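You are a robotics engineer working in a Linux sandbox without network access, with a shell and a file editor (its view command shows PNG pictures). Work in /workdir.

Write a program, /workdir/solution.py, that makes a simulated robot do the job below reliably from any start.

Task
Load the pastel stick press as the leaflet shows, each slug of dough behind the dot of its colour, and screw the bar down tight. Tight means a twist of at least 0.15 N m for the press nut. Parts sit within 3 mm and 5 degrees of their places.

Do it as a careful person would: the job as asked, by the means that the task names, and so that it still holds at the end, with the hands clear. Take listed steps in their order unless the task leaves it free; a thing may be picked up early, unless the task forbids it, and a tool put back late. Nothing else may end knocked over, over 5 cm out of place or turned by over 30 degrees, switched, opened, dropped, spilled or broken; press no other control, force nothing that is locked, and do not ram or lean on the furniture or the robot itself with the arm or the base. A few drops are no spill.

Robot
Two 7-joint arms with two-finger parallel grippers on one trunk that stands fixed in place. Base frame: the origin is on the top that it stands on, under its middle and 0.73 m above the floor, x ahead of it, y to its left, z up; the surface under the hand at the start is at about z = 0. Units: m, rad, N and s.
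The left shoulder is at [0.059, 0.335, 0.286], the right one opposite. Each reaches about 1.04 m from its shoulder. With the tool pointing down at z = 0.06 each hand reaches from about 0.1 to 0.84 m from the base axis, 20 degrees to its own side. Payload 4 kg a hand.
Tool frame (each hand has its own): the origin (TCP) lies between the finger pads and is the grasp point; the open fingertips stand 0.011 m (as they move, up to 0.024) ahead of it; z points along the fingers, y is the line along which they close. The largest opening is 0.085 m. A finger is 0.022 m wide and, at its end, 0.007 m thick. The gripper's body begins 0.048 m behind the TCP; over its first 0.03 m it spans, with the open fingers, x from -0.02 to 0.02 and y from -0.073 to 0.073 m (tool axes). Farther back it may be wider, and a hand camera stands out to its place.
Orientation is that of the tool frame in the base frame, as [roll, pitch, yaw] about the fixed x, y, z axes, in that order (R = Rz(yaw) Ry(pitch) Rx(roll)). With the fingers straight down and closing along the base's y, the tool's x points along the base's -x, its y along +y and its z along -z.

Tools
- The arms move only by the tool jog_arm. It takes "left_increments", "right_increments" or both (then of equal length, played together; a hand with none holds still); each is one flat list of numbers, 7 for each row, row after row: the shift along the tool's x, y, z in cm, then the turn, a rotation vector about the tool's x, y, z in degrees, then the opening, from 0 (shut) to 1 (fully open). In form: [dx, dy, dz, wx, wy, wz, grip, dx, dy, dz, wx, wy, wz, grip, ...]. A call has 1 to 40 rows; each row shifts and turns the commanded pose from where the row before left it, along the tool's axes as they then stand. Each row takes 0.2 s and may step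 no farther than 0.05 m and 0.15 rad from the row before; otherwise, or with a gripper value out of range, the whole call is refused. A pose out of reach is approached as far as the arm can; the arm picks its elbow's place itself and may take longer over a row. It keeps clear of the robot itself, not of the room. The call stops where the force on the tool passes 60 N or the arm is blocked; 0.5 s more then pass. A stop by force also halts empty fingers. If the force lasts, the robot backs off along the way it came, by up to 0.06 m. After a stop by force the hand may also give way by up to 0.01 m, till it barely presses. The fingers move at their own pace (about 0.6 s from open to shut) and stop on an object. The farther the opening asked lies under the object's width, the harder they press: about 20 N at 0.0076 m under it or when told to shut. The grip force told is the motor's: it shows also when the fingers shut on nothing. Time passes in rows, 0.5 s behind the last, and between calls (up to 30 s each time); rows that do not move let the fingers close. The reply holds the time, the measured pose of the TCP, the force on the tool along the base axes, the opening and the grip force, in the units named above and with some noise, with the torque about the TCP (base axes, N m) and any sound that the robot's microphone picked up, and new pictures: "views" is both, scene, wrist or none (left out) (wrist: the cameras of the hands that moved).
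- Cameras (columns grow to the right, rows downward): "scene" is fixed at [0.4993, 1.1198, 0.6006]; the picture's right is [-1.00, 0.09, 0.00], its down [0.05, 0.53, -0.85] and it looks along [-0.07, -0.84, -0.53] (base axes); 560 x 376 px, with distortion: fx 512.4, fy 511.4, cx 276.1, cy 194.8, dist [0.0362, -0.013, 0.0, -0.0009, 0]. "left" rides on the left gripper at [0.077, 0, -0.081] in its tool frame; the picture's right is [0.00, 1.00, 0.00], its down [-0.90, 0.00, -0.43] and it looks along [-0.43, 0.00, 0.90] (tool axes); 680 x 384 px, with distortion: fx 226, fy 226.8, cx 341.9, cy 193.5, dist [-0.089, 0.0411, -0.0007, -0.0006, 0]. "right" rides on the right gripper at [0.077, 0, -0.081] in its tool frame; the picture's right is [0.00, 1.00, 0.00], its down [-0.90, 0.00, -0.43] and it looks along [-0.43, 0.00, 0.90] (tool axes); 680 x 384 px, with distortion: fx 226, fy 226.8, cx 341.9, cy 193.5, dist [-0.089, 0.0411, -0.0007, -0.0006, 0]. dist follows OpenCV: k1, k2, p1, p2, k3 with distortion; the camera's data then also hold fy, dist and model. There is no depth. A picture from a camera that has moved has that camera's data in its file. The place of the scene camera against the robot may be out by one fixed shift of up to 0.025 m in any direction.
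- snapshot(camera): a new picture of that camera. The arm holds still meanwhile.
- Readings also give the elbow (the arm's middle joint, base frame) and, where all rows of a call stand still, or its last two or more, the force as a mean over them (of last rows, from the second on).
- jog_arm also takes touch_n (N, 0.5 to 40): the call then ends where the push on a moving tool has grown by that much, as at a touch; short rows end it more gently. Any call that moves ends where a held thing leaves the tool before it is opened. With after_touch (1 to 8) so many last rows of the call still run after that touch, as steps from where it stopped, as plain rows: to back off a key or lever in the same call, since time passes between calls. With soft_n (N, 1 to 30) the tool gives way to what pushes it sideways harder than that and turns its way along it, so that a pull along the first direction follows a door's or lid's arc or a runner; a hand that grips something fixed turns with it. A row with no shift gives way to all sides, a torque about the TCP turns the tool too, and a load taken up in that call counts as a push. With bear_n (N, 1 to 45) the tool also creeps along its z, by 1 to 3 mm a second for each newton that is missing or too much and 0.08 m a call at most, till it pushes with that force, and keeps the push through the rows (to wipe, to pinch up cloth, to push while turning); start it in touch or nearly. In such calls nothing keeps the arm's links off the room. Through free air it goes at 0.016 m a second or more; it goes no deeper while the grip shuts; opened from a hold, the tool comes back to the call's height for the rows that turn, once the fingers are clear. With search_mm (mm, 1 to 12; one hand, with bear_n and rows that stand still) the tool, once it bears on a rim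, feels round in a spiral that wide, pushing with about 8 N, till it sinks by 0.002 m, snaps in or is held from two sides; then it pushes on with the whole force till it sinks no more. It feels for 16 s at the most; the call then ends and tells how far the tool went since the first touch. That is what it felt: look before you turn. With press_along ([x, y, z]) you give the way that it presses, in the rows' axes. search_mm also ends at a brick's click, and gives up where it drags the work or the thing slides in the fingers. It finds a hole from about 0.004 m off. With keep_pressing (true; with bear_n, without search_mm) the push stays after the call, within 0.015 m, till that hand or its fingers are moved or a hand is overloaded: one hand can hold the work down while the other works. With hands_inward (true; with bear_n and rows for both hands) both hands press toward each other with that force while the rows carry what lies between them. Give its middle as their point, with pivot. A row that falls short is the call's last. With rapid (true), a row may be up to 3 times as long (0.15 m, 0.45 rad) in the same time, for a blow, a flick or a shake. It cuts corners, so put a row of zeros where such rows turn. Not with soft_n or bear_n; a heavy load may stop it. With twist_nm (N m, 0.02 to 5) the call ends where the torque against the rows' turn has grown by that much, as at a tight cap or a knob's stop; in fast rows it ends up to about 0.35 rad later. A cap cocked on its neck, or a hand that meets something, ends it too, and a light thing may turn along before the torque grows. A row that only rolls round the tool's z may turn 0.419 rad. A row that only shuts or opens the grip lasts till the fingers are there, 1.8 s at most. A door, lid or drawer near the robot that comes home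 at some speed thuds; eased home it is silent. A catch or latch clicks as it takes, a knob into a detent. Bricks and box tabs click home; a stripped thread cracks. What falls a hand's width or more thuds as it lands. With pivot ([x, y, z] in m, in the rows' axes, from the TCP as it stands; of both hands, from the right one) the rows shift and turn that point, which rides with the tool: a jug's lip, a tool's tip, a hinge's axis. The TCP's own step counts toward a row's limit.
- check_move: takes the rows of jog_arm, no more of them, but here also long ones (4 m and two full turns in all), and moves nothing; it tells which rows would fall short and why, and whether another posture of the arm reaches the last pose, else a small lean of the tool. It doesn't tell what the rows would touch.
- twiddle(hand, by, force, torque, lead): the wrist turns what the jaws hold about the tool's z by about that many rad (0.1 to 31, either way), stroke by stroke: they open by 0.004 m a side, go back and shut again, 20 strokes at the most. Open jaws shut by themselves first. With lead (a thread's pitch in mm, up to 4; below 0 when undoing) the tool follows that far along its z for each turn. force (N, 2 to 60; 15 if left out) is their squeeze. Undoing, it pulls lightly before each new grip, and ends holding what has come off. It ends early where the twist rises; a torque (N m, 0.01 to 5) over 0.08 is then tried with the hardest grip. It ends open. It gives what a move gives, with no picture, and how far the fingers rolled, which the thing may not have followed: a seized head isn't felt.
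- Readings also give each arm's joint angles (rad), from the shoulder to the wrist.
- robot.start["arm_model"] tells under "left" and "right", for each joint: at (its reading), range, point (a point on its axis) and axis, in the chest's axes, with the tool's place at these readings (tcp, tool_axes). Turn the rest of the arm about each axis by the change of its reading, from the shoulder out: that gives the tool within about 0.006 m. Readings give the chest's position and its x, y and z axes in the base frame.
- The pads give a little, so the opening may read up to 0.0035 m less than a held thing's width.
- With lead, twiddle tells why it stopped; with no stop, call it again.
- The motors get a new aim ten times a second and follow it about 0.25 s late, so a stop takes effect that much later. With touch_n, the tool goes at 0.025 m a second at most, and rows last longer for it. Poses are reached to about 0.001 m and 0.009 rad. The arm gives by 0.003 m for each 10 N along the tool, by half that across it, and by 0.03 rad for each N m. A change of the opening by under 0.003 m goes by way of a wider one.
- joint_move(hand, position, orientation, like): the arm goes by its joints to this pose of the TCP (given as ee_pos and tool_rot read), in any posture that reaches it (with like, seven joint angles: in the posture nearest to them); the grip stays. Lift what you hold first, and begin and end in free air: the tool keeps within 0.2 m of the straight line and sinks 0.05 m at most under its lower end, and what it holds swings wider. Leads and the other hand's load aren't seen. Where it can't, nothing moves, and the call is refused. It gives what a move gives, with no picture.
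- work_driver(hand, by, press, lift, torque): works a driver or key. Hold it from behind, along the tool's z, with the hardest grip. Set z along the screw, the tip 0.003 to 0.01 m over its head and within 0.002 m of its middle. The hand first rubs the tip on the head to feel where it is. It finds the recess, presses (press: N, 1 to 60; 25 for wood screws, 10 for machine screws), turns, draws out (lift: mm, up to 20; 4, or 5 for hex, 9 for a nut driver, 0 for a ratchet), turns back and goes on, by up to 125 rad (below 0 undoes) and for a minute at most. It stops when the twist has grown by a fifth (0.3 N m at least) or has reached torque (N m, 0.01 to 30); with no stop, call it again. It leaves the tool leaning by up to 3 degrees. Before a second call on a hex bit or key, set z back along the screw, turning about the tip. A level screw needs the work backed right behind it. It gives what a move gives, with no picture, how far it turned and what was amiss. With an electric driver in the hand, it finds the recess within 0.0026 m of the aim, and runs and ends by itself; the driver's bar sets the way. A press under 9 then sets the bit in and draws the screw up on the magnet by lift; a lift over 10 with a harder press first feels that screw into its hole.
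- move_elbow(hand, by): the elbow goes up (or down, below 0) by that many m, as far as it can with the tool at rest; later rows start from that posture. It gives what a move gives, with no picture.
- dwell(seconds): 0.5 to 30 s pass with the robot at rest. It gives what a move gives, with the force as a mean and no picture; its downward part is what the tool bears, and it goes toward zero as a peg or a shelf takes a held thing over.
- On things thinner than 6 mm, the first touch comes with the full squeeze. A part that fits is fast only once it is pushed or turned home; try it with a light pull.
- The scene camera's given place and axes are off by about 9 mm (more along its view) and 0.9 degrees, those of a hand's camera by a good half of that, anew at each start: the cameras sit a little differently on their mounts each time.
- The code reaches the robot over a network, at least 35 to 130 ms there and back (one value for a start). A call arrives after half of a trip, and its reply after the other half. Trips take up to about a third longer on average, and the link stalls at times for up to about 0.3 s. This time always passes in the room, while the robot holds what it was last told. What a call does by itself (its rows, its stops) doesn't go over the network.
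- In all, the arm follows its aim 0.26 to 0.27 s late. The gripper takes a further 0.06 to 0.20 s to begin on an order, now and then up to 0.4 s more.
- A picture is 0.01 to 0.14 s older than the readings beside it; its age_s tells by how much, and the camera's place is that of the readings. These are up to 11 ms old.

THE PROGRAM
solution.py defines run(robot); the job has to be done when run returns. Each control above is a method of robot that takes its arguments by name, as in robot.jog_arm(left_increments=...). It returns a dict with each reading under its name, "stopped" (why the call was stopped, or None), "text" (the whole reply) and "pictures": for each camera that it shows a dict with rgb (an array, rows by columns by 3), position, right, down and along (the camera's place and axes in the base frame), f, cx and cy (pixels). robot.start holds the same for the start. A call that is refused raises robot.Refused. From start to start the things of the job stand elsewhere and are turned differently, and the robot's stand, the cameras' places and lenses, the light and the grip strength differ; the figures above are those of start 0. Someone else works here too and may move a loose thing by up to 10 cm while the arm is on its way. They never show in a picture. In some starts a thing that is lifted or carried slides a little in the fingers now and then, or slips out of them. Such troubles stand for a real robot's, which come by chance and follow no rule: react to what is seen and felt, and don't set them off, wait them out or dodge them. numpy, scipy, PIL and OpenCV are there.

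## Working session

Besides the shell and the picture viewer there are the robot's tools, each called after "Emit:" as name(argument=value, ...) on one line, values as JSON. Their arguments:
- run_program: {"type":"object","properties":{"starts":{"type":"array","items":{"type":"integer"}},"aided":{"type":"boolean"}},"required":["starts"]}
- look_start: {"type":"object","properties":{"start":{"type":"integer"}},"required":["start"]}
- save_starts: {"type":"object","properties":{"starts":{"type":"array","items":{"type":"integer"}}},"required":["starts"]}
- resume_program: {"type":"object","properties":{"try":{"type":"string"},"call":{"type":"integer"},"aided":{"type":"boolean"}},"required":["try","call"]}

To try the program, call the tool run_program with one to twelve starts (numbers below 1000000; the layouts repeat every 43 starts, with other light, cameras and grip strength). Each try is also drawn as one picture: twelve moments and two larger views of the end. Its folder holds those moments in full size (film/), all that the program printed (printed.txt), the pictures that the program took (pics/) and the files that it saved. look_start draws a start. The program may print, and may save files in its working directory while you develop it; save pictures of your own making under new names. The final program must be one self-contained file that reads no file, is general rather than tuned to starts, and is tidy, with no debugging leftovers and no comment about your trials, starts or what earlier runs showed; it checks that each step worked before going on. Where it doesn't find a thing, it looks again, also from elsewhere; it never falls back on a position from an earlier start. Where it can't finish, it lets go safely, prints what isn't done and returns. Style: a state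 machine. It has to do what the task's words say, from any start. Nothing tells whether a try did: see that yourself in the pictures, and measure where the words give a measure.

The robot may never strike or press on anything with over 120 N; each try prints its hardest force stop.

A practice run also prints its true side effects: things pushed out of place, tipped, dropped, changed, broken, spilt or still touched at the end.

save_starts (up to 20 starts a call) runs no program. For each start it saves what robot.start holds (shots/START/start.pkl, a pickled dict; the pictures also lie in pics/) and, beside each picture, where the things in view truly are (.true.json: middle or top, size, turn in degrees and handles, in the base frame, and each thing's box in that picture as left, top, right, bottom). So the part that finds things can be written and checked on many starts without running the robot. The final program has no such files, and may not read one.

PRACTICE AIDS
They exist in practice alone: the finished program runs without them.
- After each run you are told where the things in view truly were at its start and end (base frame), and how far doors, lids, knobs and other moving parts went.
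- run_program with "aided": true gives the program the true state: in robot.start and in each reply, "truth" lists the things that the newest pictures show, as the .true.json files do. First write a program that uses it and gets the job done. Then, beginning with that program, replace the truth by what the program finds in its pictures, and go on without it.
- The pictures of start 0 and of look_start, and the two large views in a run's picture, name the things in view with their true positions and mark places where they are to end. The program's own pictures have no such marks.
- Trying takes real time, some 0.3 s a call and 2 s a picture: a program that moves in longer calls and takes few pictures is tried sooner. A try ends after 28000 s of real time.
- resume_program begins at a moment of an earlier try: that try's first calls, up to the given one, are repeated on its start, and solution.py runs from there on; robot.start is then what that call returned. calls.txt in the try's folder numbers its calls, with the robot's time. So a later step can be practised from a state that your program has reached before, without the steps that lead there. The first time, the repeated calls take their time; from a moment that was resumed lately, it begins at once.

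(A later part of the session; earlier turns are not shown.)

Emit:
run_program(starts=[7,5,1,24,36,4,6,8], aided=true)

```text
start 7: the program ran to its end; ended at 1325 s after 408 calls; force stops 0; side effects: none; picture: runs/022_start7/film.png
truly, at the start (base frame, m): press base middle [0.491, 0.519, 0.067], turned -136.0 degrees; mould tube middle [0.556, 0.729, 0.03], turned -18.0 degrees; pastel dough slug middle [0.687, 0.677, 0.024], turned -145.0 degrees; rammer middle [0.514, 0.211, 0.022], turned -30.0 degrees; mould tube middle [0.575, 0.789, 0.03], turned -80.0 degrees; pastel dough slug middle [0.597, 0.67, 0.024], turned -145.0 degrees; rammer middle [0.217, 0.286, 0.022], turned -79.0 degrees; mould tube middle [0.453, 0.718, 0.03], turned -47.0 degrees; pastel dough slug middle [0.64, 0.7, 0.024], turned -145.0 degrees; rammer middle [0.296, 0.575, 0.022], turned -33.0 degrees; mould tube middle [0.808, 0.556, 0.03], turned 86.0 degrees; pastel dough slug middle [0.682, 0.729, 0.024], turned -145.0 degrees; rammer middle [0.27, 0.238, 0.022], turned 167.0 degrees; mould tube middle [0.365, 0.606, 0.03], turned -65.0 degrees; pastel dough slug middle [0.644, 0.647, 0.024], turned -145.0 degrees; rammer middle [0.391, 0.166, 0.022], turned -95.0 degrees
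truly, at the end (base frame, m): press base middle [0.491, 0.519, 0.067], turned -136.0 degrees; mould tube middle [0.518, 0.546, 0.046], turned -21.0 degrees; rammer middle [0.519, 0.546, 0.084], turned -31.0 degrees; mould tube middle [0.463, 0.493, 0.046], turned -80.0 degrees; rammer middle [0.437, 0.468, 0.084], turned -34.0 degrees; mould tube middle [0.546, 0.572, 0.046], turned -167.0 degrees; rammer middle [0.546, 0.571, 0.084], turned -35.0 degrees; mould tube middle [0.437, 0.467, 0.046], turned -37.0 degrees; pastel dough slug middle [0.463, 0.494, 0.042], turned -126.0 degrees; rammer middle [0.463, 0.493, 0.084], turned -163.0 degrees; mould tube middle [0.491, 0.519, 0.046], turned -68.0 degrees; pastel dough slug middle [0.437, 0.468, 0.042], turned -162.0 degrees; rammer middle [0.491, 0.519, 0.084], turned -95.0 degrees; yoke plate middle [0.491, 0.52, 0.051], turned -136.0 degrees; pressure bar middle [0.49, 0.519, 0.115], turned -137.0 degrees; press nut middle [0.572, 0.597, 0.131], turned 119.0 degrees
screw: the left arm stopped: row 6 (row 6: joint 6, 7 at its end (1 is at the shoulder); short by 0.001 m and 0.07 rad)
screw: the left arm stopped: row 6 (row 6: joint 6, 7 at its end (1 is at the shoulder); short by 0.001 m and 0.052 rad)
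The press is loaded and both nuts are tight.

start 5: the program ran to its end; ended at 1215 s after 439 calls; force stops 0; side effects: none; picture: runs/022_start5/film.png
truly, at the start (base frame, m): press base middle [0.693, -0.428, 0.067], turned -141.0 degrees; mould tube middle [0.598, -0.79, 0.03], turned -18.0 degrees; pastel dough slug middle [0.714, -0.666, 0.024], turned 132.0 degrees; rammer middle [0.205, -0.369, 0.022], turned -49.0 degrees; mould tube middle [0.532, -0.404, 0.03], turned 120.0 degrees; pastel dough slug middle [0.696, -0.577, 0.024], turned 132.0 degrees; rammer middle [0.283, -0.186, 0.022], turned 30.0 degrees; mould tube middle [0.553, -0.757, 0.03], turned 129.0 degrees; pastel dough slug middle [0.731, -0.616, 0.024], turned 132.0 degrees; rammer middle [0.215, -0.264, 0.022], turned 66.0 degrees; mould tube middle [0.602, -0.698, 0.034], turned 135.0 degrees; pastel dough slug middle [0.766, -0.655, 0.024], turned 132.0 degrees; rammer middle [0.582, -0.261, 0.022], turned -38.0 degrees; mould tube middle [0.776, -0.491, 0.03], turned -90.0 degrees; pastel dough slug middle [0.679, -0.627, 0.024], turned 132.0 degrees; rammer middle [0.239, -0.524, 0.022], turned 60.0 degrees
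truly, at the end (base frame, m): press base middle [0.683, -0.423, 0.067], turned -146.0 degrees; mould tube middle [0.62, -0.465, 0.046], turned -58.0 degrees; pastel dough slug middle [0.747, -0.381, 0.042], turned 177.0 degrees; rammer middle [0.619, -0.465, 0.084], turned 0.0 degrees; mould tube middle [0.715, -0.402, 0.046], turned 105.0 degrees; pastel dough slug middle [0.714, -0.402, 0.042], turned 120.0 degrees; rammer middle [0.715, -0.402, 0.084], turned 19.0 degrees; mould tube middle [0.651, -0.444, 0.046], turned 146.0 degrees; pastel dough slug middle [0.684, -0.423, 0.042], turned 146.0 degrees; rammer middle [0.652, -0.444, 0.084], turned 85.0 degrees; mould tube middle [0.683, -0.423, 0.046], turned 125.0 degrees; pastel dough slug middle [0.652, -0.443, 0.042], turned 176.0 degrees; rammer middle [0.746, -0.381, 0.084], turned -49.0 degrees; pastel dough slug middle [0.62, -0.465, 0.042], turned 116.0 degrees; rammer middle [0.683, -0.423, 0.084], turned 138.0 degrees; yoke plate middle [0.682, -0.423, 0.051], turned -146.0 degrees
insert: the bar has left the fingers
insert: the bar has left the fingers
screw: the right arm stopped: row 6 (row 6: joint 6, 7 at its end (1 is at the shoulder); short by 0.001 m and 0.14 rad)
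screw: the press is not where it was
screw: the press is not where it was
screw: the press is not where it was
screw: the press is not where it was
screw: the press is not where it was
Not done: tightening the nuts

start 1: the program ran to its end; ended at 854 s after 345 calls; force stops 0; side effects: none; picture: runs/022_start1/film.png
truly, at the start (base frame, m): press base middle [0.315, 0.406, 0.067], turned -48.0 degrees; mould tube middle [0.681, 0.356, 0.03], turned 138.0 degrees; pastel dough slug middle [0.583, 0.486, 0.024], turned -139.0 degrees; rammer middle [0.239, 0.19, 0.022], turned -133.0 degrees; mould tube middle [0.719, 0.383, 0.03], turned -69.0 degrees; pastel dough slug middle [0.493, 0.47, 0.024], turned -139.0 degrees; rammer middle [0.395, 0.097, 0.022], turned -162.0 degrees; mould tube middle [0.437, 0.66, 0.03], turned 152.0 degrees; pastel dough slug middle [0.533, 0.504, 0.024], turned -139.0 degrees; rammer middle [0.175, 0.168, 0.022], turned 45.0 degrees; mould tube middle [0.633, 0.292, 0.03], turned 153.0 degrees; pastel dough slug middle [0.572, 0.538, 0.024], turned -139.0 degrees; rammer middle [0.34, 0.239, 0.022], turned 87.0 degrees; mould tube middle [0.452, 0.412, 0.03], turned 116.0 degrees; pastel dough slug middle [0.543, 0.452, 0.024], turned -139.0 degrees; rammer middle [0.187, 0.389, 0.022], turned 14.0 degrees
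truly, at the end (base frame, m): press base middle [0.315, 0.406, 0.067], turned -48.0 degrees; mould tube middle [0.341, 0.377, 0.046], turned -163.0 degrees; pastel dough slug middle [0.265, 0.461, 0.042], turned -145.0 degrees; rammer middle [0.315, 0.405, 0.084], turned -136.0 degrees; mould tube middle [0.366, 0.349, 0.046], turned -71.0 degrees; pastel dough slug middle [0.291, 0.434, 0.042], turned -146.0 degrees; rammer middle [0.29, 0.434, 0.084], turned -165.0 degrees; mould tube middle [0.265, 0.462, 0.046], turned 133.0 degrees; pastel dough slug middle [0.315, 0.406, 0.042], turned -146.0 degrees; rammer middle [0.341, 0.377, 0.084], turned 42.0 degrees; mould tube middle [0.315, 0.405, 0.046], turned 163.0 degrees; pastel dough slug middle [0.341, 0.378, 0.042], turned -146.0 degrees; rammer middle [0.264, 0.462, 0.084], turned 85.0 degrees; mould tube middle [0.29, 0.434, 0.046], turned 112.0 degrees; pastel dough slug middle [0.366, 0.35, 0.042], turned -147.0 degrees; rammer middle [0.366, 0.349, 0.084], turned 11.0 degrees
locate: the nut needs another approach
locate: the right arm stopped: row 3 (row 3: joint 6 at its end (1 is at the shoulder); short by 0.008 m and 0.0 rad)
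locate: the right arm stopped: row 1 (row 1: joint 6 at its end (1 is at the shoulder); short by 0.009 m and 0.0 rad)
locate: the right arm stopped: row 1 (row 1: joint 6 at its end (1 is at the shoulder); short by 0.009 m and 0.0 rad)
locate: the right arm stopped: row 1 (row 1: joint 6 at its end (1 is at the shoulder); short by 0.009 m and 0.0 rad)
locate: the right arm stopped: row 1 (row 1: joint 6 at its end (1 is at the shoulder); short by 0.009 m and 0.0 rad)
Not done: nut 2, tightening the nuts

start 24: the program ran to its end; ended at 1203 s after 417 calls; force stops 0; side effects: none; picture: runs/022_start24/film.png
truly, at the start (base frame, m): press base middle [0.278, 0.442, 0.067], turned -128.0 degrees; mould tube middle [0.765, 0.56, 0.03], turned -92.0 degrees; pastel dough slug middle [0.661, 0.581, 0.024], turned -142.0 degrees; rammer middle [0.495, 0.35, 0.022], turned 59.0 degrees; mould tube middle [0.534, 0.684, 0.03], turned 26.0 degrees; pastel dough slug middle [0.571, 0.569, 0.024], turned -142.0 degrees; rammer middle [0.424, 0.461, 0.022], turned -51.0 degrees; mould tube middle [0.788, 0.489, 0.03], turned -92.0 degrees; pastel dough slug middle [0.612, 0.601, 0.024], turned -142.0 degrees; rammer middle [0.465, 0.409, 0.022], turned 38.0 degrees; mould tube middle [0.692, 0.361, 0.03], turned 150.0 degrees; pastel dough slug middle [0.653, 0.633, 0.024], turned -142.0 degrees; rammer middle [0.412, 0.012, 0.022], turned 10.0 degrees; mould tube middle [0.427, 0.389, 0.03], turned 49.0 degrees; pastel dough slug middle [0.619, 0.549, 0.024], turned -142.0 degrees; rammer middle [0.463, 0.104, 0.022], turned 111.0 degrees
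truly, at the end (base frame, m): press base middle [0.278, 0.442, 0.067], turned -128.0 degrees; mould tube middle [0.231, 0.382, 0.046], turned 156.0 degrees; rammer middle [0.278, 0.443, 0.084], turned 67.0 degrees; pastel dough slug middle [0.301, 0.472, 0.042], turned -148.0 degrees; rammer middle [0.302, 0.472, 0.084], turned -43.0 degrees; mould tube middle [0.254, 0.412, 0.046], turned 164.0 degrees; pastel dough slug middle [0.278, 0.442, 0.042], turned -148.0 degrees; rammer middle [0.324, 0.502, 0.084], turned 60.0 degrees; mould tube middle [0.278, 0.442, 0.046], turned 157.0 degrees; pastel dough slug middle [0.255, 0.412, 0.042], turned 153.0 degrees; rammer middle [0.232, 0.382, 0.084], turned -9.0 degrees; mould tube middle [0.301, 0.472, 0.046], turned 56.0 degrees; pastel dough slug middle [0.231, 0.382, 0.042], turned -162.0 degrees; rammer middle [0.255, 0.412, 0.084], turned 119.0 degrees; yoke plate middle [0.278, 0.442, 0.051], turned 53.0 degrees; pressure bar middle [0.279, 0.442, 0.113], turned -128.0 degrees
locate: the tube is not where it was seen
search: no tube is in view and in reach
insert: the left hand has no clear way
screw: there is no place to look from
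screw: there is no place to look from
screw: there is no place to look from
screw: there is no place to look from
screw: there is no place to look from
screw: there is no place to look from
Not done: tightening the nuts

start 36: the program ran to its end; ended at 1069 s after 396 calls; force stops 0; side effects: none; picture: runs/022_start36/film.png
truly, at the start (base frame, m): press base middle [0.644, -0.357, 0.067], turned 47.0 degrees; mould tube middle [0.741, -0.375, 0.03], turned -101.0 degrees; pastel dough slug middle [0.65, -0.6, 0.024], turned 138.0 degrees; rammer middle [0.212, -0.363, 0.022], turned -61.0 degrees; mould tube middle [0.529, -0.488, 0.03], turned 66.0 degrees; pastel dough slug middle [0.623, -0.513, 0.024], turned 138.0 degrees; rammer middle [0.131, -0.385, 0.022], turned -6.0 degrees; mould tube middle [0.676, -0.488, 0.03], turned 47.0 degrees; pastel dough slug middle [0.662, -0.548, 0.024], turned 138.0 degrees; rammer middle [0.179, -0.164, 0.022], turned -1.0 degrees; mould tube middle [0.391, -0.311, 0.03], turned -49.0 degrees; pastel dough slug middle [0.7, -0.583, 0.024], turned 138.0 degrees; rammer middle [0.531, -0.208, 0.022], turned -96.0 degrees; mould tube middle [0.512, -0.754, 0.03], turned 7.0 degrees; pastel dough slug middle [0.611, -0.565, 0.024], turned 138.0 degrees; rammer middle [0.261, -0.121, 0.022], turned -5.0 degrees
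truly, at the end (base frame, m): press base middle [0.644, -0.357, 0.067], turned 47.0 degrees; mould tube middle [0.696, -0.302, 0.046], turned 78.0 degrees; pastel dough slug middle [0.592, -0.412, 0.042], turned 144.0 degrees; rammer middle [0.671, -0.328, 0.084], turned 166.0 degrees; mould tube middle [0.67, -0.329, 0.046], turned 83.0 degrees; pastel dough slug middle [0.618, -0.384, 0.042], turned 144.0 degrees; rammer middle [0.131, -0.385, 0.022], turned -6.0 degrees; mould tube middle [0.618, -0.384, 0.046], turned 49.0 degrees; pastel dough slug middle [0.644, -0.356, 0.042], turned 140.0 degrees; rammer middle [0.644, -0.357, 0.084], turned -14.0 degrees; mould tube middle [0.592, -0.412, 0.046], turned -139.0 degrees; pastel dough slug middle [0.67, -0.329, 0.042], turned 144.0 degrees; rammer middle [0.592, -0.412, 0.084], turned -93.0 degrees; mould tube middle [0.644, -0.356, 0.046], turned 9.0 degrees; pastel dough slug middle [0.696, -0.301, 0.042], turned 139.0 degrees; rammer middle [0.618, -0.384, 0.084], turned -2.0 degrees
insert: the tube has left the fingers
insert: the tube has left the fingers
pick: the right hand has no clear way
pick: the right arm stopped: row 5 (row 5: the arm would meet the robot's body; short by 0.009 m and 0.0 rad)
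pick: the right hand has no clear way
pick: the right arm stopped: row 5 (row 5: the arm would meet the robot's body; short by 0.009 m and 0.0 rad)
pick: the right hand has no clear way
pick: the right arm stopped: row 5 (row 5: the arm would meet the robot's body; short by 0.008 m and 0.0 rad)
Not done: rammer 5, bar, nut 1, nut 2, tightening the nuts

start 4: the program ran to its end; ended at 1330 s after 412 calls; force stops 0; side effects: none; picture: runs/022_start4/film.png
truly, at the start (base frame, m): press base middle [0.392, 0.468, 0.067], turned -135.0 degrees; mould tube middle [0.391, 0.592, 0.03], turned -145.0 degrees; pastel dough slug middle [0.583, 0.651, 0.024], turned -143.0 degrees; rammer middle [0.259, 0.477, 0.022], turned 150.0 degrees; mould tube middle [0.694, 0.525, 0.03], turned 21.0 degrees; pastel dough slug middle [0.493, 0.64, 0.024], turned -143.0 degrees; rammer middle [0.163, 0.137, 0.022], turned -18.0 degrees; mould tube middle [0.728, 0.557, 0.03], turned 87.0 degrees; pastel dough slug middle [0.534, 0.671, 0.024], turned -143.0 degrees; rammer middle [0.384, 0.184, 0.022], turned 132.0 degrees; mould tube middle [0.411, 0.714, 0.03], turned -77.0 degrees; pastel dough slug middle [0.575, 0.703, 0.024], turned -143.0 degrees; rammer middle [0.33, 0.186, 0.022], turned 40.0 degrees; mould tube middle [0.277, 0.596, 0.03], turned -78.0 degrees; pastel dough slug middle [0.541, 0.619, 0.024], turned -143.0 degrees; rammer middle [0.321, 0.099, 0.022], turned -160.0 degrees
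truly, at the end (base frame, m): press base middle [0.392, 0.468, 0.067], turned -135.0 degrees; mould tube middle [0.392, 0.469, 0.046], turned -147.0 degrees; rammer middle [0.366, 0.441, 0.084], turned 150.0 degrees; mould tube middle [0.419, 0.495, 0.046], turned 23.0 degrees; pastel dough slug middle [0.419, 0.495, 0.042], turned -154.0 degrees; rammer middle [0.337, 0.414, 0.084], turned 72.0 degrees; pastel dough slug middle [0.393, 0.469, 0.042], turned -159.0 degrees; rammer middle [0.445, 0.523, 0.084], turned 132.0 degrees; mould tube middle [0.365, 0.441, 0.046], turned -77.0 degrees; rammer middle [0.419, 0.495, 0.084], turned 40.0 degrees; mould tube middle [0.445, 0.522, 0.046], turned 160.0 degrees; rammer middle [0.392, 0.468, 0.084], turned -159.0 degrees; yoke plate middle [0.393, 0.468, 0.051], turned -135.0 degrees; pressure bar middle [0.392, 0.467, 0.114], turned -135.0 degrees; press nut middle [0.471, 0.547, 0.131], turned -37.0 degrees; press nut middle [0.313, 0.389, 0.126], turned 145.0 degrees
screw: the left arm stopped: row 15 (row 15: joint 6, 7 at its end (1 is at the shoulder); short by 0.003 m and 0.122 rad)
The press is loaded and both nuts are tight.

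start 6: the program ran to its end; ended at 1348 s after 433 calls; force stops 0; side effects: none; picture: runs/022_start6/film.png
truly, at the start (base frame, m): press base middle [0.539, -0.458, 0.067], turned 137.0 degrees; mould tube middle [0.716, -0.369, 0.03], turned -79.0 degrees; pastel dough slug middle [0.718, -0.652, 0.024], turned 131.0 degrees; rammer middle [0.644, -0.358, 0.022], turned 22.0 degrees; mould tube middle [0.735, -0.416, 0.03], turned 169.0 degrees; pastel dough slug middle [0.701, -0.563, 0.024], turned 131.0 degrees; rammer middle [0.48, -0.262, 0.022], turned -70.0 degrees; mould tube middle [0.551, -0.773, 0.03], turned -42.0 degrees; pastel dough slug middle [0.735, -0.602, 0.024], turned 131.0 degrees; rammer middle [0.329, -0.212, 0.022], turned 136.0 degrees; mould tube middle [0.664, -0.44, 0.03], turned 92.0 degrees; pastel dough slug middle [0.769, -0.642, 0.024], turned 131.0 degrees; rammer middle [0.523, -0.316, 0.022], turned -50.0 degrees; mould tube middle [0.611, -0.407, 0.03], turned 65.0 degrees; pastel dough slug middle [0.684, -0.613, 0.024], turned 131.0 degrees; rammer middle [0.459, -0.21, 0.022], turned 15.0 degrees
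truly, at the end (base frame, m): press base middle [0.539, -0.458, 0.067], turned 137.0 degrees; mould tube middle [0.483, -0.408, 0.046], turned -107.0 degrees; pastel dough slug middle [0.595, -0.511, 0.042], turned 132.0 degrees; rammer middle [0.594, -0.51, 0.084], turned 25.0 degrees; mould tube middle [0.511, -0.433, 0.046], turned 172.0 degrees; pastel dough slug middle [0.567, -0.484, 0.042], turned 126.0 degrees; rammer middle [0.567, -0.484, 0.084], turned -67.0 degrees; mould tube middle [0.595, -0.51, 0.046], turned 68.0 degrees; pastel dough slug middle [0.538, -0.459, 0.042], turned 135.0 degrees; rammer middle [0.511, -0.433, 0.084], turned 139.0 degrees; mould tube middle [0.567, -0.484, 0.046], turned 94.0 degrees; pastel dough slug middle [0.511, -0.433, 0.042], turned 164.0 degrees; rammer middle [0.484, -0.409, 0.084], turned -32.0 degrees; mould tube middle [0.539, -0.459, 0.046], turned 69.0 degrees; pastel dough slug middle [0.483, -0.408, 0.042], turned 96.0 degrees; rammer middle [0.54, -0.459, 0.084], turned 18.0 degrees
locate: the rammer needs another approach
locate: the nut needs another approach
screw: the right arm stopped: row 6 (row 6: joint 6, 7 at its end (1 is at the shoulder); short by 0.002 m and 0.14 rad)
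screw: the right arm stopped: row 6 (row 6: joint 6, 7 at its end (1 is at the shoulder); short by 0.003 m and 0.14 rad)
The press is loaded and both nuts are tight.

start 8: the program ran to its end; ended at 1335 s after 411 calls; force stops 0; side effects: none; picture: runs/022_start8/film.png
truly, at the start (base frame, m): press base middle [0.428, 0.442, 0.067], turned -135.0 degrees; mould tube middle [0.685, 0.583, 0.034], turned -135.0 degrees; pastel dough slug middle [0.636, 0.616, 0.024], turned -138.0 degrees; rammer middle [0.276, 0.405, 0.022], turned -26.0 degrees; mould tube middle [0.354, 0.657, 0.03], turned -86.0 degrees; pastel dough slug middle [0.548, 0.597, 0.024], turned -138.0 degrees; rammer middle [0.319, 0.082, 0.022], turned -126.0 degrees; mould tube middle [0.722, 0.606, 0.03], turned -150.0 degrees; pastel dough slug middle [0.586, 0.632, 0.024], turned -138.0 degrees; rammer middle [0.22, 0.446, 0.022], turned -69.0 degrees; mould tube middle [0.712, 0.421, 0.03], turned 122.0 degrees; pastel dough slug middle [0.625, 0.667, 0.024], turned -138.0 degrees; rammer middle [0.342, 0.155, 0.022], turned -131.0 degrees; mould tube middle [0.51, 0.687, 0.03], turned -164.0 degrees; pastel dough slug middle [0.598, 0.581, 0.024], turned -138.0 degrees; rammer middle [0.255, 0.133, 0.022], turned 94.0 degrees
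truly, at the end (base frame, m): press base middle [0.428, 0.442, 0.067], turned -135.0 degrees; mould tube middle [0.401, 0.415, 0.046], turned 118.0 degrees; pastel dough slug middle [0.482, 0.495, 0.042], turned -140.0 degrees; rammer middle [0.401, 0.415, 0.084], turned 4.0 degrees; mould tube middle [0.482, 0.495, 0.046], turned 167.0 degrees; pastel dough slug middle [0.455, 0.469, 0.042], turned -140.0 degrees; rammer middle [0.482, 0.495, 0.084], turned -126.0 degrees; mould tube middle [0.374, 0.388, 0.046], turned 91.0 degrees; pastel dough slug middle [0.428, 0.442, 0.042], turned -141.0 degrees; rammer middle [0.374, 0.387, 0.084], turned -67.0 degrees; mould tube middle [0.455, 0.469, 0.046], turned 121.0 degrees; pastel dough slug middle [0.401, 0.415, 0.042], turned -141.0 degrees; rammer middle [0.428, 0.442, 0.084], turned -131.0 degrees; mould tube middle [0.428, 0.442, 0.046], turned -165.0 degrees; pastel dough slug middle [0.374, 0.388, 0.042], turned -141.0 degrees; rammer middle [0.455, 0.469, 0.084], turned 94.0 degrees
The press is loaded and both nuts are tight.
```

```bash
cd /workdir; for s in 4 7 8; do echo == $s; sed -n '/INSERT bar/,$p' runs/022_start$s/log.txt | grep -v 'refind\|CHOOSE' | cut -c1-200; done
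```

```text
== 4
[313 772s r884] INSERT bar
   touch False [0.6 0.3 0.6] foot 138.6 F [-0.3, 0.5, -1.8]
   aligned 320 [-0.2  0.1  0.7] aim [ 0.5 -0.2 -0.4] 
   touch False [0.1 0.5 1.4] foot 105.0 F [0.4, -0.5, -0.9]
[323 790s r903] VERIFY bar
   seat bar 2 0.72
[325 796s r908] LOCATE nut 1
   plan left [350.1 620.5  26.7] pitch 0 open 53.4 cost 6 
[328 805s r914] PICK nut 1
   touch False [ 0.9 -0.2  0.6] foot None F [0.4, 0.3, -0.9]
   held gap 28.9 [-0.5 -0.  27.4] 
[333 815s r921] INSERT nut 1
   touch False [-0.1 -0.6 -1. ] foot 137.0 F [-0.7, 0.3, -0.2]
   aligned 337 [ 0.1  0.3 -0.3] aim [-0.   0.2 -0.2] 
   touch True [ 0.1 -0.2  1.5] foot 127.3 F [0.3, 0.4, 0.3]
[340 826s r933] VERIFY nut 1
   seat nut 1 2 0.69
[342 832s r937] LOCATE nut 2
   plan left [148.  399.3  27.7] pitch -35 open 53.4 cost 15 
[345 841s r945] PICK nut 2
   touch False [-0.6  0.1 -0.4] foot None F [0.4, 1.2, 0.0]
   held gap 30.2 [ 8.6  0.  27.3] 
[350 850s r951] INSERT nut 2
   touch False [-0.2 -0.1 -0. ] foot 138.0 F [-0.1, 0.3, -1.3]
   aligned 352 [-0.3 -0.2  0. ] aim [0.1 0.1 0. ] 
   touch True [ 0.2 -0.2  1.1] foot 127.1 F [0.0, -0.1, 0.8]
[355 859s r961] VERIFY nut 2
   seat nut 2 2 0.57
[357 865s r969] SCREW 
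   touch False [0.1 0.5 0.5] foot None F [0.7, -0.5, -0.1]
  [362 twiddle] ['fingers rolled: 17.977', 'strokes: 6']
   twiddle (20, 0.06, 1.25) (17.977, False) [313.1 388.7 153.3] [-1.276, 0.497, -1.398, 2.278, 0.658, 0.888, 3.058]
   touch False [ 0.4 -0.3  0.6] foot None F [-0.5, 0.0, -0.3]
  [366 twiddle] ['fingers rolled: 12.217', 'strokes: 5']
   twiddle (20, 0.06, 1.25) (12.217, False) [312.4 389.3 150.3] [-1.161, 1.119, -1.906, 2.29, 1.026, 1.51, 2.95]
   touch False [ 0.3 -0.3  0.5] foot None F [-0.6, 0.1, -0.5]
  [370 twiddle] ['fingers rolled: 8.552', 'strokes: 5', 'stopped: the twist at the wrist rose to the torque asked for']
   twiddle (20, 0.06, 1.25) (8.552, True) [312.8 388.5 148.1] [-1.211, 0.948, -1.759, 2.286, 0.976, 1.312, 1.906]
  [372 jog_arm] ['left hand out of reach, approached as far as the arm can: row 15 (row 15: joint 6, 7 at its end (1 is at the shoulder); short by 0.003 m and 0.122 rad)']
!!! [372] screw None: the left arm stopped: row 15 (row 15: joint 6, 7 at its end (1 is at the shoulder); short by 0.003 m and 0.122 rad)
[372 1085s r1278] RECOVER 
[373 1086s r1279] SCREW 
  [374 jog_arm] ['left hand out of reach, approached as far as the arm can: row 1 (row 1: joint 6, 7 at its end (1 is at the shoulder); short by 0.013 m and 0.0 rad)']
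   touch False [-0.4 -0.2 -0. ] foot None F [-0.7, 0.6, 0.4]
  [380 twiddle] ['fingers rolled: 0.035', 'strokes: 2', 'stopped: the twist at the wrist rose to the torque asked for']
   twiddle (20, 0.06, 1.25) (0.035, True) [312.8 388.7 147.9] [-0.401, 0.159, -0.194, 2.306, 0.054, 0.686, -1.461]
   seat nut 2 2 0.63
[383 1130s r1319] SCREW 
   touch False [ 0.1 -0.8 -0. ] foot None F [-0.4, -0.5, 0.3]
  [388 twiddle] ['fingers rolled: 11.641', 'strokes: 8', 'stopped: it turns too hard, or the strokes slip, at about 0.26 N m']
   twiddle (20, 0.27, 1.25) (11.641, False) [470.6 547.9 155.3] [-0.819, 0.581, -0.51, 1.672, 0.34, 0.97, 1.206]
   touch False [-0.   0.4 -0.9] foot None F [0.6, 0.6, 0.0]
  [392 twiddle] ['fingers rolled: 5.236', 'strokes: 4', 'stopped: the twist at the wrist rose to the torque asked for']
   twiddle (20, 0.27, 1.25) (5.236, True) [470.3 547.6 151.5] [-0.637, 0.546, -0.218, 1.672, 0.136, 0.942, 0.457]
   seat nut 1 2 0.34
[395 1261s r1489] SCREW 
   touch False [ 0.1 -0.3 -0.6] foot None F [0.4, 0.6, -0.9]
  [400 twiddle] ['fingers rolled: 0.367', 'strokes: 2', 'stopped: the twist at the wrist rose to the torque asked for']
   twiddle (20, 0.27, 1.25) (0.367, True) [312.9 389.3 147.1] [-0.325, 0.154, -0.098, 2.313, 0.021, 0.675, -1.1]
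   seat nut 2 2 0.62
[403 1294s r1524] SCREW 
   touch False [-0.3  0.1 -0.1] foot None F [-0.7, 0.7, 0.7]
  [408 twiddle] ['fingers rolled: 1.239', 'strokes: 3', 'stopped: the twist at the wrist rose to the torque asked for']
   twiddle (20, 0.27, 1.25) (1.239, True) [470.1 547.  148.1] [-0.686, 0.555, -0.293, 1.682, 0.19, 0.929, -0.222]
   seat nut 1 2 0.35
[411 1328s r1560] RETIRE 
END 412 1329.8 1561
== 7
[298 720s r856] INSERT bar
   touch False [-0.3  0.6 -0.6] foot 137.4 F [0.6, 1.1, -3.2]
   aligned 305 [-0.2  0.6 -0. ] aim [-0.1 -0.8 -0.3] 
   touch False [0.8 0.4 2.1] foot 105.9 F [0.2, 0.2, 2.3]
[308 739s r876] VERIFY bar
   seat bar 2 0.59
[310 745s r883] LOCATE nut 1
   plan left [343.2 375.5  26.7] pitch 0 open 53.4 cost 6 
[313 755s r893] PICK nut 1
   touch False [-1.  -0.  -0.1] foot None F [-0.1, -0.7, -0.1]
   held gap 28.9 [ 0.5  0.  26.6] 
[318 764s r902] INSERT nut 1
   touch False [-0.2  0.7 -0.1] foot 137.9 F [-0.5, 0.1, -0.3]
   aligned 323 [ 0.7  0.1 -0.1] aim [-0.7 -0.1  0.1] 
   touch True [0.7 0.  1.4] foot 127.5 F [0.0, 0.2, -0.2]
[326 777s r920] VERIFY nut 1
   seat nut 1 2 0.66
[328 783s r925] LOCATE nut 2
   plan left [243.  503.6  27.5] pitch -12 open 53.4 cost 9 
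[331 792s r933] PICK nut 2
   touch False [ 0.3  0.2 -0.3] foot None F [-0.5, 0.1, -0.4]
   held gap 30.3 [ 2.1 -0.  27.3] 
[336 801s r939] INSERT nut 2
   touch False [0.6 0.  0.2] foot 138.2 F [0.4, -0.3, -1.1]
   aligned 341 [ 0.2 -0.8 -0. ] aim [-0.2  0.9  0.1] 
   touch False [-0.2 -0.3  1.2] foot 127.3 F [0.0, -2.3, -0.1]
[344 813s r951] VERIFY nut 2
   seat nut 2 2 0.64
[346 819s r958] SCREW 
   touch False [ 0.3 -0.2 -0.1] foot None F [-1.0, -0.4, 0.3]
  [351 twiddle] ['fingers rolled: 17.977', 'strokes: 6']
   twiddle (20, 0.06, 1.25) (17.977, False) [409.8 442.  152.5] [-1.119, 0.689, -1.239, 1.981, 0.775, 1.049, 3.054]
  [353 jog_arm] ['left hand out of reach, approached as far as the arm can: row 6 (row 6: joint 6, 7 at its end (1 is at the shoulder); short by 0.001 m and 0.07 rad)']
!!! [353] screw None: the left arm stopped: row 6 (row 6: joint 6, 7 at its end (1 is at the shoulder); short by 0.001 m and 0.07 rad)
[353 903s r1062] RECOVER 
[354 904s r1063] SCREW 
  [355 jog_arm] ['left hand out of reach, approached as far as the arm can: row 1 (row 1: joint 6, 7 at its end (1 is at the shoulder); short by 0.013 m and 0.0 rad)']
   touch False [-0.3 -0.3 -0.6] foot None F [0.4, 0.0, 0.2]
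  [361 twiddle] ['fingers rolled: 17.977', 'strokes: 6']
   twiddle (20, 0.06, 1.25) (17.977, False) [409.5 442.3 148. ] [-1.114, 0.686, -1.218, 1.988, 0.773, 1.026, 3.063]
  [363 jog_arm] ['left hand out of reach, approached as far as the arm can: row 6 (row 6: joint 6, 7 at its end (1 is at the shoulder); short by 0.001 m and 0.052 rad)']
!!! [363] screw None: the left arm stopped: row 6 (row 6: joint 6, 7 at its end (1 is at the shoulder); short by 0.001 m and 0.052 rad)
[363 1001s r1202] RECOVER 
[364 1002s r1202] SCREW 
  [365 jog_arm] ['left hand out of reach, approached as far as the arm can: row 1 (row 1: joint 6, 7 at its end (1 is at the shoulder); short by 0.013 m and 0.0 rad)']
   touch False [-0.4 -0.5 -0.2] foot None F [1.2, -0.3, 0.0]
  [371 twiddle] ['fingers rolled: 3.019', 'strokes: 3', 'stopped: the twist at the wrist rose to the torque asked for']
   twiddle (20, 0.06, 1.25) (3.019, True) [409.9 442.2 147.6] [-0.712, 0.414, -0.525, 1.988, 0.279, 0.813, 0.49]
   seat nut 2 2 0.64
[374 1055s r1254] SCREW 
   touch False [ 0.2 -0.   0.6] foot None F [-0.1, -0.1, -0.3]
  [379 twiddle] ['fingers rolled: 12.252', 'strokes: 8']
   twiddle (20, 0.27, 1.25) (12.252, False) [571.9 596.6 153. ] [-0.611, 0.773, -0.253, 1.236, 0.195, 1.148, 1.133]
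   touch False [-0.1  0.1 -0.1] foot None F [1.1, -0.6, -0.2]
  [383 twiddle] ['fingers rolled: 4.887', 'strokes: 4', 'stopped: the twist at the wrist rose to the torque asked for']
   twiddle (20, 0.27, 1.25) (4.887, True) [572.2 596.9 152.2] [-0.48, 0.764, 0.007, 1.225, -0.007, 1.155, 0.288]
   seat nut 1 2 0.33
[386 1193s r1458] SCREW 
   touch False [ 0.1  0.2 -0. ] foot None F [1.1, 0.2, 0.0]
  [391 twiddle] ['fingers rolled: 5.445', 'strokes: 5', 'stopped: the twist at the wrist rose to the torque asked for']
   twiddle (20, 0.27, 1.25) (5.445, True) [410.1 441.7 147.6] [-0.559, 0.375, -0.318, 2.002, 0.159, 0.782, 0.565]
   seat nut 2 2 0.64
[394 1255s r1538] SCREW 
   touch False [0.4 0.5 0.3] foot None F [-0.7, -0.1, -0.2]
  [399 twiddle] ['fingers rolled: 1.885', 'strokes: 4', 'stopped: the twist at the wrist rose to the torque asked for']
   twiddle (20, 0.27, 1.25) (1.885, True) [572.1 596.7 147.5] [-0.459, 0.764, 0.044, 1.243, -0.031, 1.133, -0.34]
   seat nut 1 2 False
   seat nut 1 4 0.48
[407 1322s r1605] RETIRE 
END 408 1324.5 1606
== 8
[308 776s r872] INSERT bar
   touch False [-0.5 -0.8 -0.3] foot 137.7 F [-0.4, -0.3, -2.8]
   aligned 313 [-0.1  0.2  0.1] aim [ 0.2 -0.  -0.2] 
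   touch False [ 0.1 -0.3  1.9] foot 105.7 F [-0.6, -0.4, 1.7]
[316 793s r892] VERIFY bar
   seat bar 2 0.53
[318 799s r896] LOCATE nut 1
   plan left [331.8 524.2  26.7] pitch 0 open 53.4 cost 6 
[321 808s r903] PICK nut 1
   touch False [-0.3 -0.3  0.1] foot None F [0.4, 0.2, -0.1]
   held gap 30.6 [ 0.4  0.  26.7] 
[326 817s r909] INSERT nut 1
   touch False [-0.7 -0.6 -0.4] foot 137.6 F [-0.2, 0.8, -0.4]
   aligned 329 [-0.3  0.3 -0.6] aim [ 0.4 -0.2  0.4] 
   touch False [0.2 0.1 1.3] foot 127.7 F [-1.2, -0.4, 1.5]
[332 828s r920] VERIFY nut 1
   seat nut 1 2 0.66
[334 833s r924] LOCATE nut 2
   plan left [315.2 445.   26.7] pitch 0 open 43.4 cost 9 
[337 843s r933] PICK nut 2
   touch False [ 0.5  1.1 -0.1] foot None F [0.8, 0.6, 0.1]
   held gap 30.8 [-1.   0.  26.7] 
[342 852s r940] INSERT nut 2
   touch False [-0.5  0.7  0.2] foot 138.2 F [-0.5, -0.1, -1.1]
   aligned 346 [ 0.  -0.4  0.3] aim [ 0.6  0.3 -0.2] 
   touch True [-1.  -0.1  1.3] foot 127.1 F [-0.1, -0.2, 0.0]
[349 864s r952] VERIFY nut 2
   seat nut 2 2 0.66
[351 870s r957] SCREW 
   touch False [0.9 1.1 0.4] foot None F [-0.5, -0.8, 0.0]
  [356 twiddle] ['fingers rolled: 17.977', 'strokes: 6']
   twiddle (20, 0.06, 1.25) (17.977, False) [348.9 362.4 153.3] [-1.112, 0.712, -1.51, 2.199, 0.843, 1.07, 2.861]
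   touch False [-0.4 -0.   0.2] foot None F [-0.9, -0.7, -0.6]
  [360 twiddle] ['fingers rolled: 12.217', 'strokes: 5']
   twiddle (20, 0.06, 1.25) (12.217, False) [348.7 362.4 149.8] [-1.035, 1.094, -1.815, 2.201, 1.049, 1.473, 3.058]
   touch False [ 0.4  0.3 -0.6] foot None F [0.1, -0.8, 0.0]
  [364 twiddle] ['fingers rolled: 9.198', 'strokes: 6', 'stopped: the twist at the wrist rose to the torque asked for']
   twiddle (20, 0.06, 1.25) (9.198, True) [348.8 362.4 147.3] [-1.052, 0.552, -1.299, 2.203, 0.7, 0.911, 0.579]
   seat nut 2 2 0.6
[367 1091s r1252] SCREW 
   touch False [-0.4 -0.2  0.2] foot None F [0.8, 0.2, 0.6]
  [374 twiddle] ['fingers rolled: 8.482', 'strokes: 5', 'stopped: it turns too hard, or the strokes slip, at about 0.18 N m']
   twiddle (20, 0.27, 1.25) (8.482, False) [507.1 521.1 154.9] [-0.681, 0.614, -0.442, 1.59, 0.305, 1.005, 1.384]
   touch False [-0.7 -0.1  0.7] foot None F [-0.2, 0.8, -0.8]
  [378 twiddle] ['fingers rolled: 7.191', 'strokes: 4', 'stopped: the twist at the wrist rose to the torque asked for']
   twiddle (20, 0.27, 1.25) (7.191, True) [506.9 521.3 153.8] [-0.656, 0.609, -0.4, 1.59, 0.272, 0.998, 1.26]
   seat nut 1 2 False
   seat nut 1 4 0.45
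[386 1237s r1430] SCREW 
   touch False [-0.6  0.5 -0.2] foot None F [-0.2, 0.5, 0.0]
  [393 twiddle] ['fingers rolled: 0.663', 'strokes: 2', 'stopped: the twist at the wrist rose to the torque asked for']
   twiddle (20, 0.27, 1.25) (0.663, True) [348.1 362.3 147.3] [0.536, 0.25, 0.784, 2.251, -0.264, 0.73, -1.414]
   seat nut 2 2 0.63
[396 1279s r1464] SCREW 
   touch False [-0.6  0.1 -0. ] foot None F [-0.7, 0.3, 0.2]
  [402 twiddle] ['fingers rolled: 1.047', 'strokes: 3', 'stopped: the twist at the wrist rose to the torque asked for']
   twiddle (20, 0.27, 1.25) (1.047, True) [507.4 521.2 147.7] [-0.169, 0.59, 0.37, 1.62, -0.246, 0.976, -0.173]
   seat nut 1 2 False
   seat nut 1 4 0.49
[410 1333s r1512] RETIRE 
END 411 1335.4 1514
```

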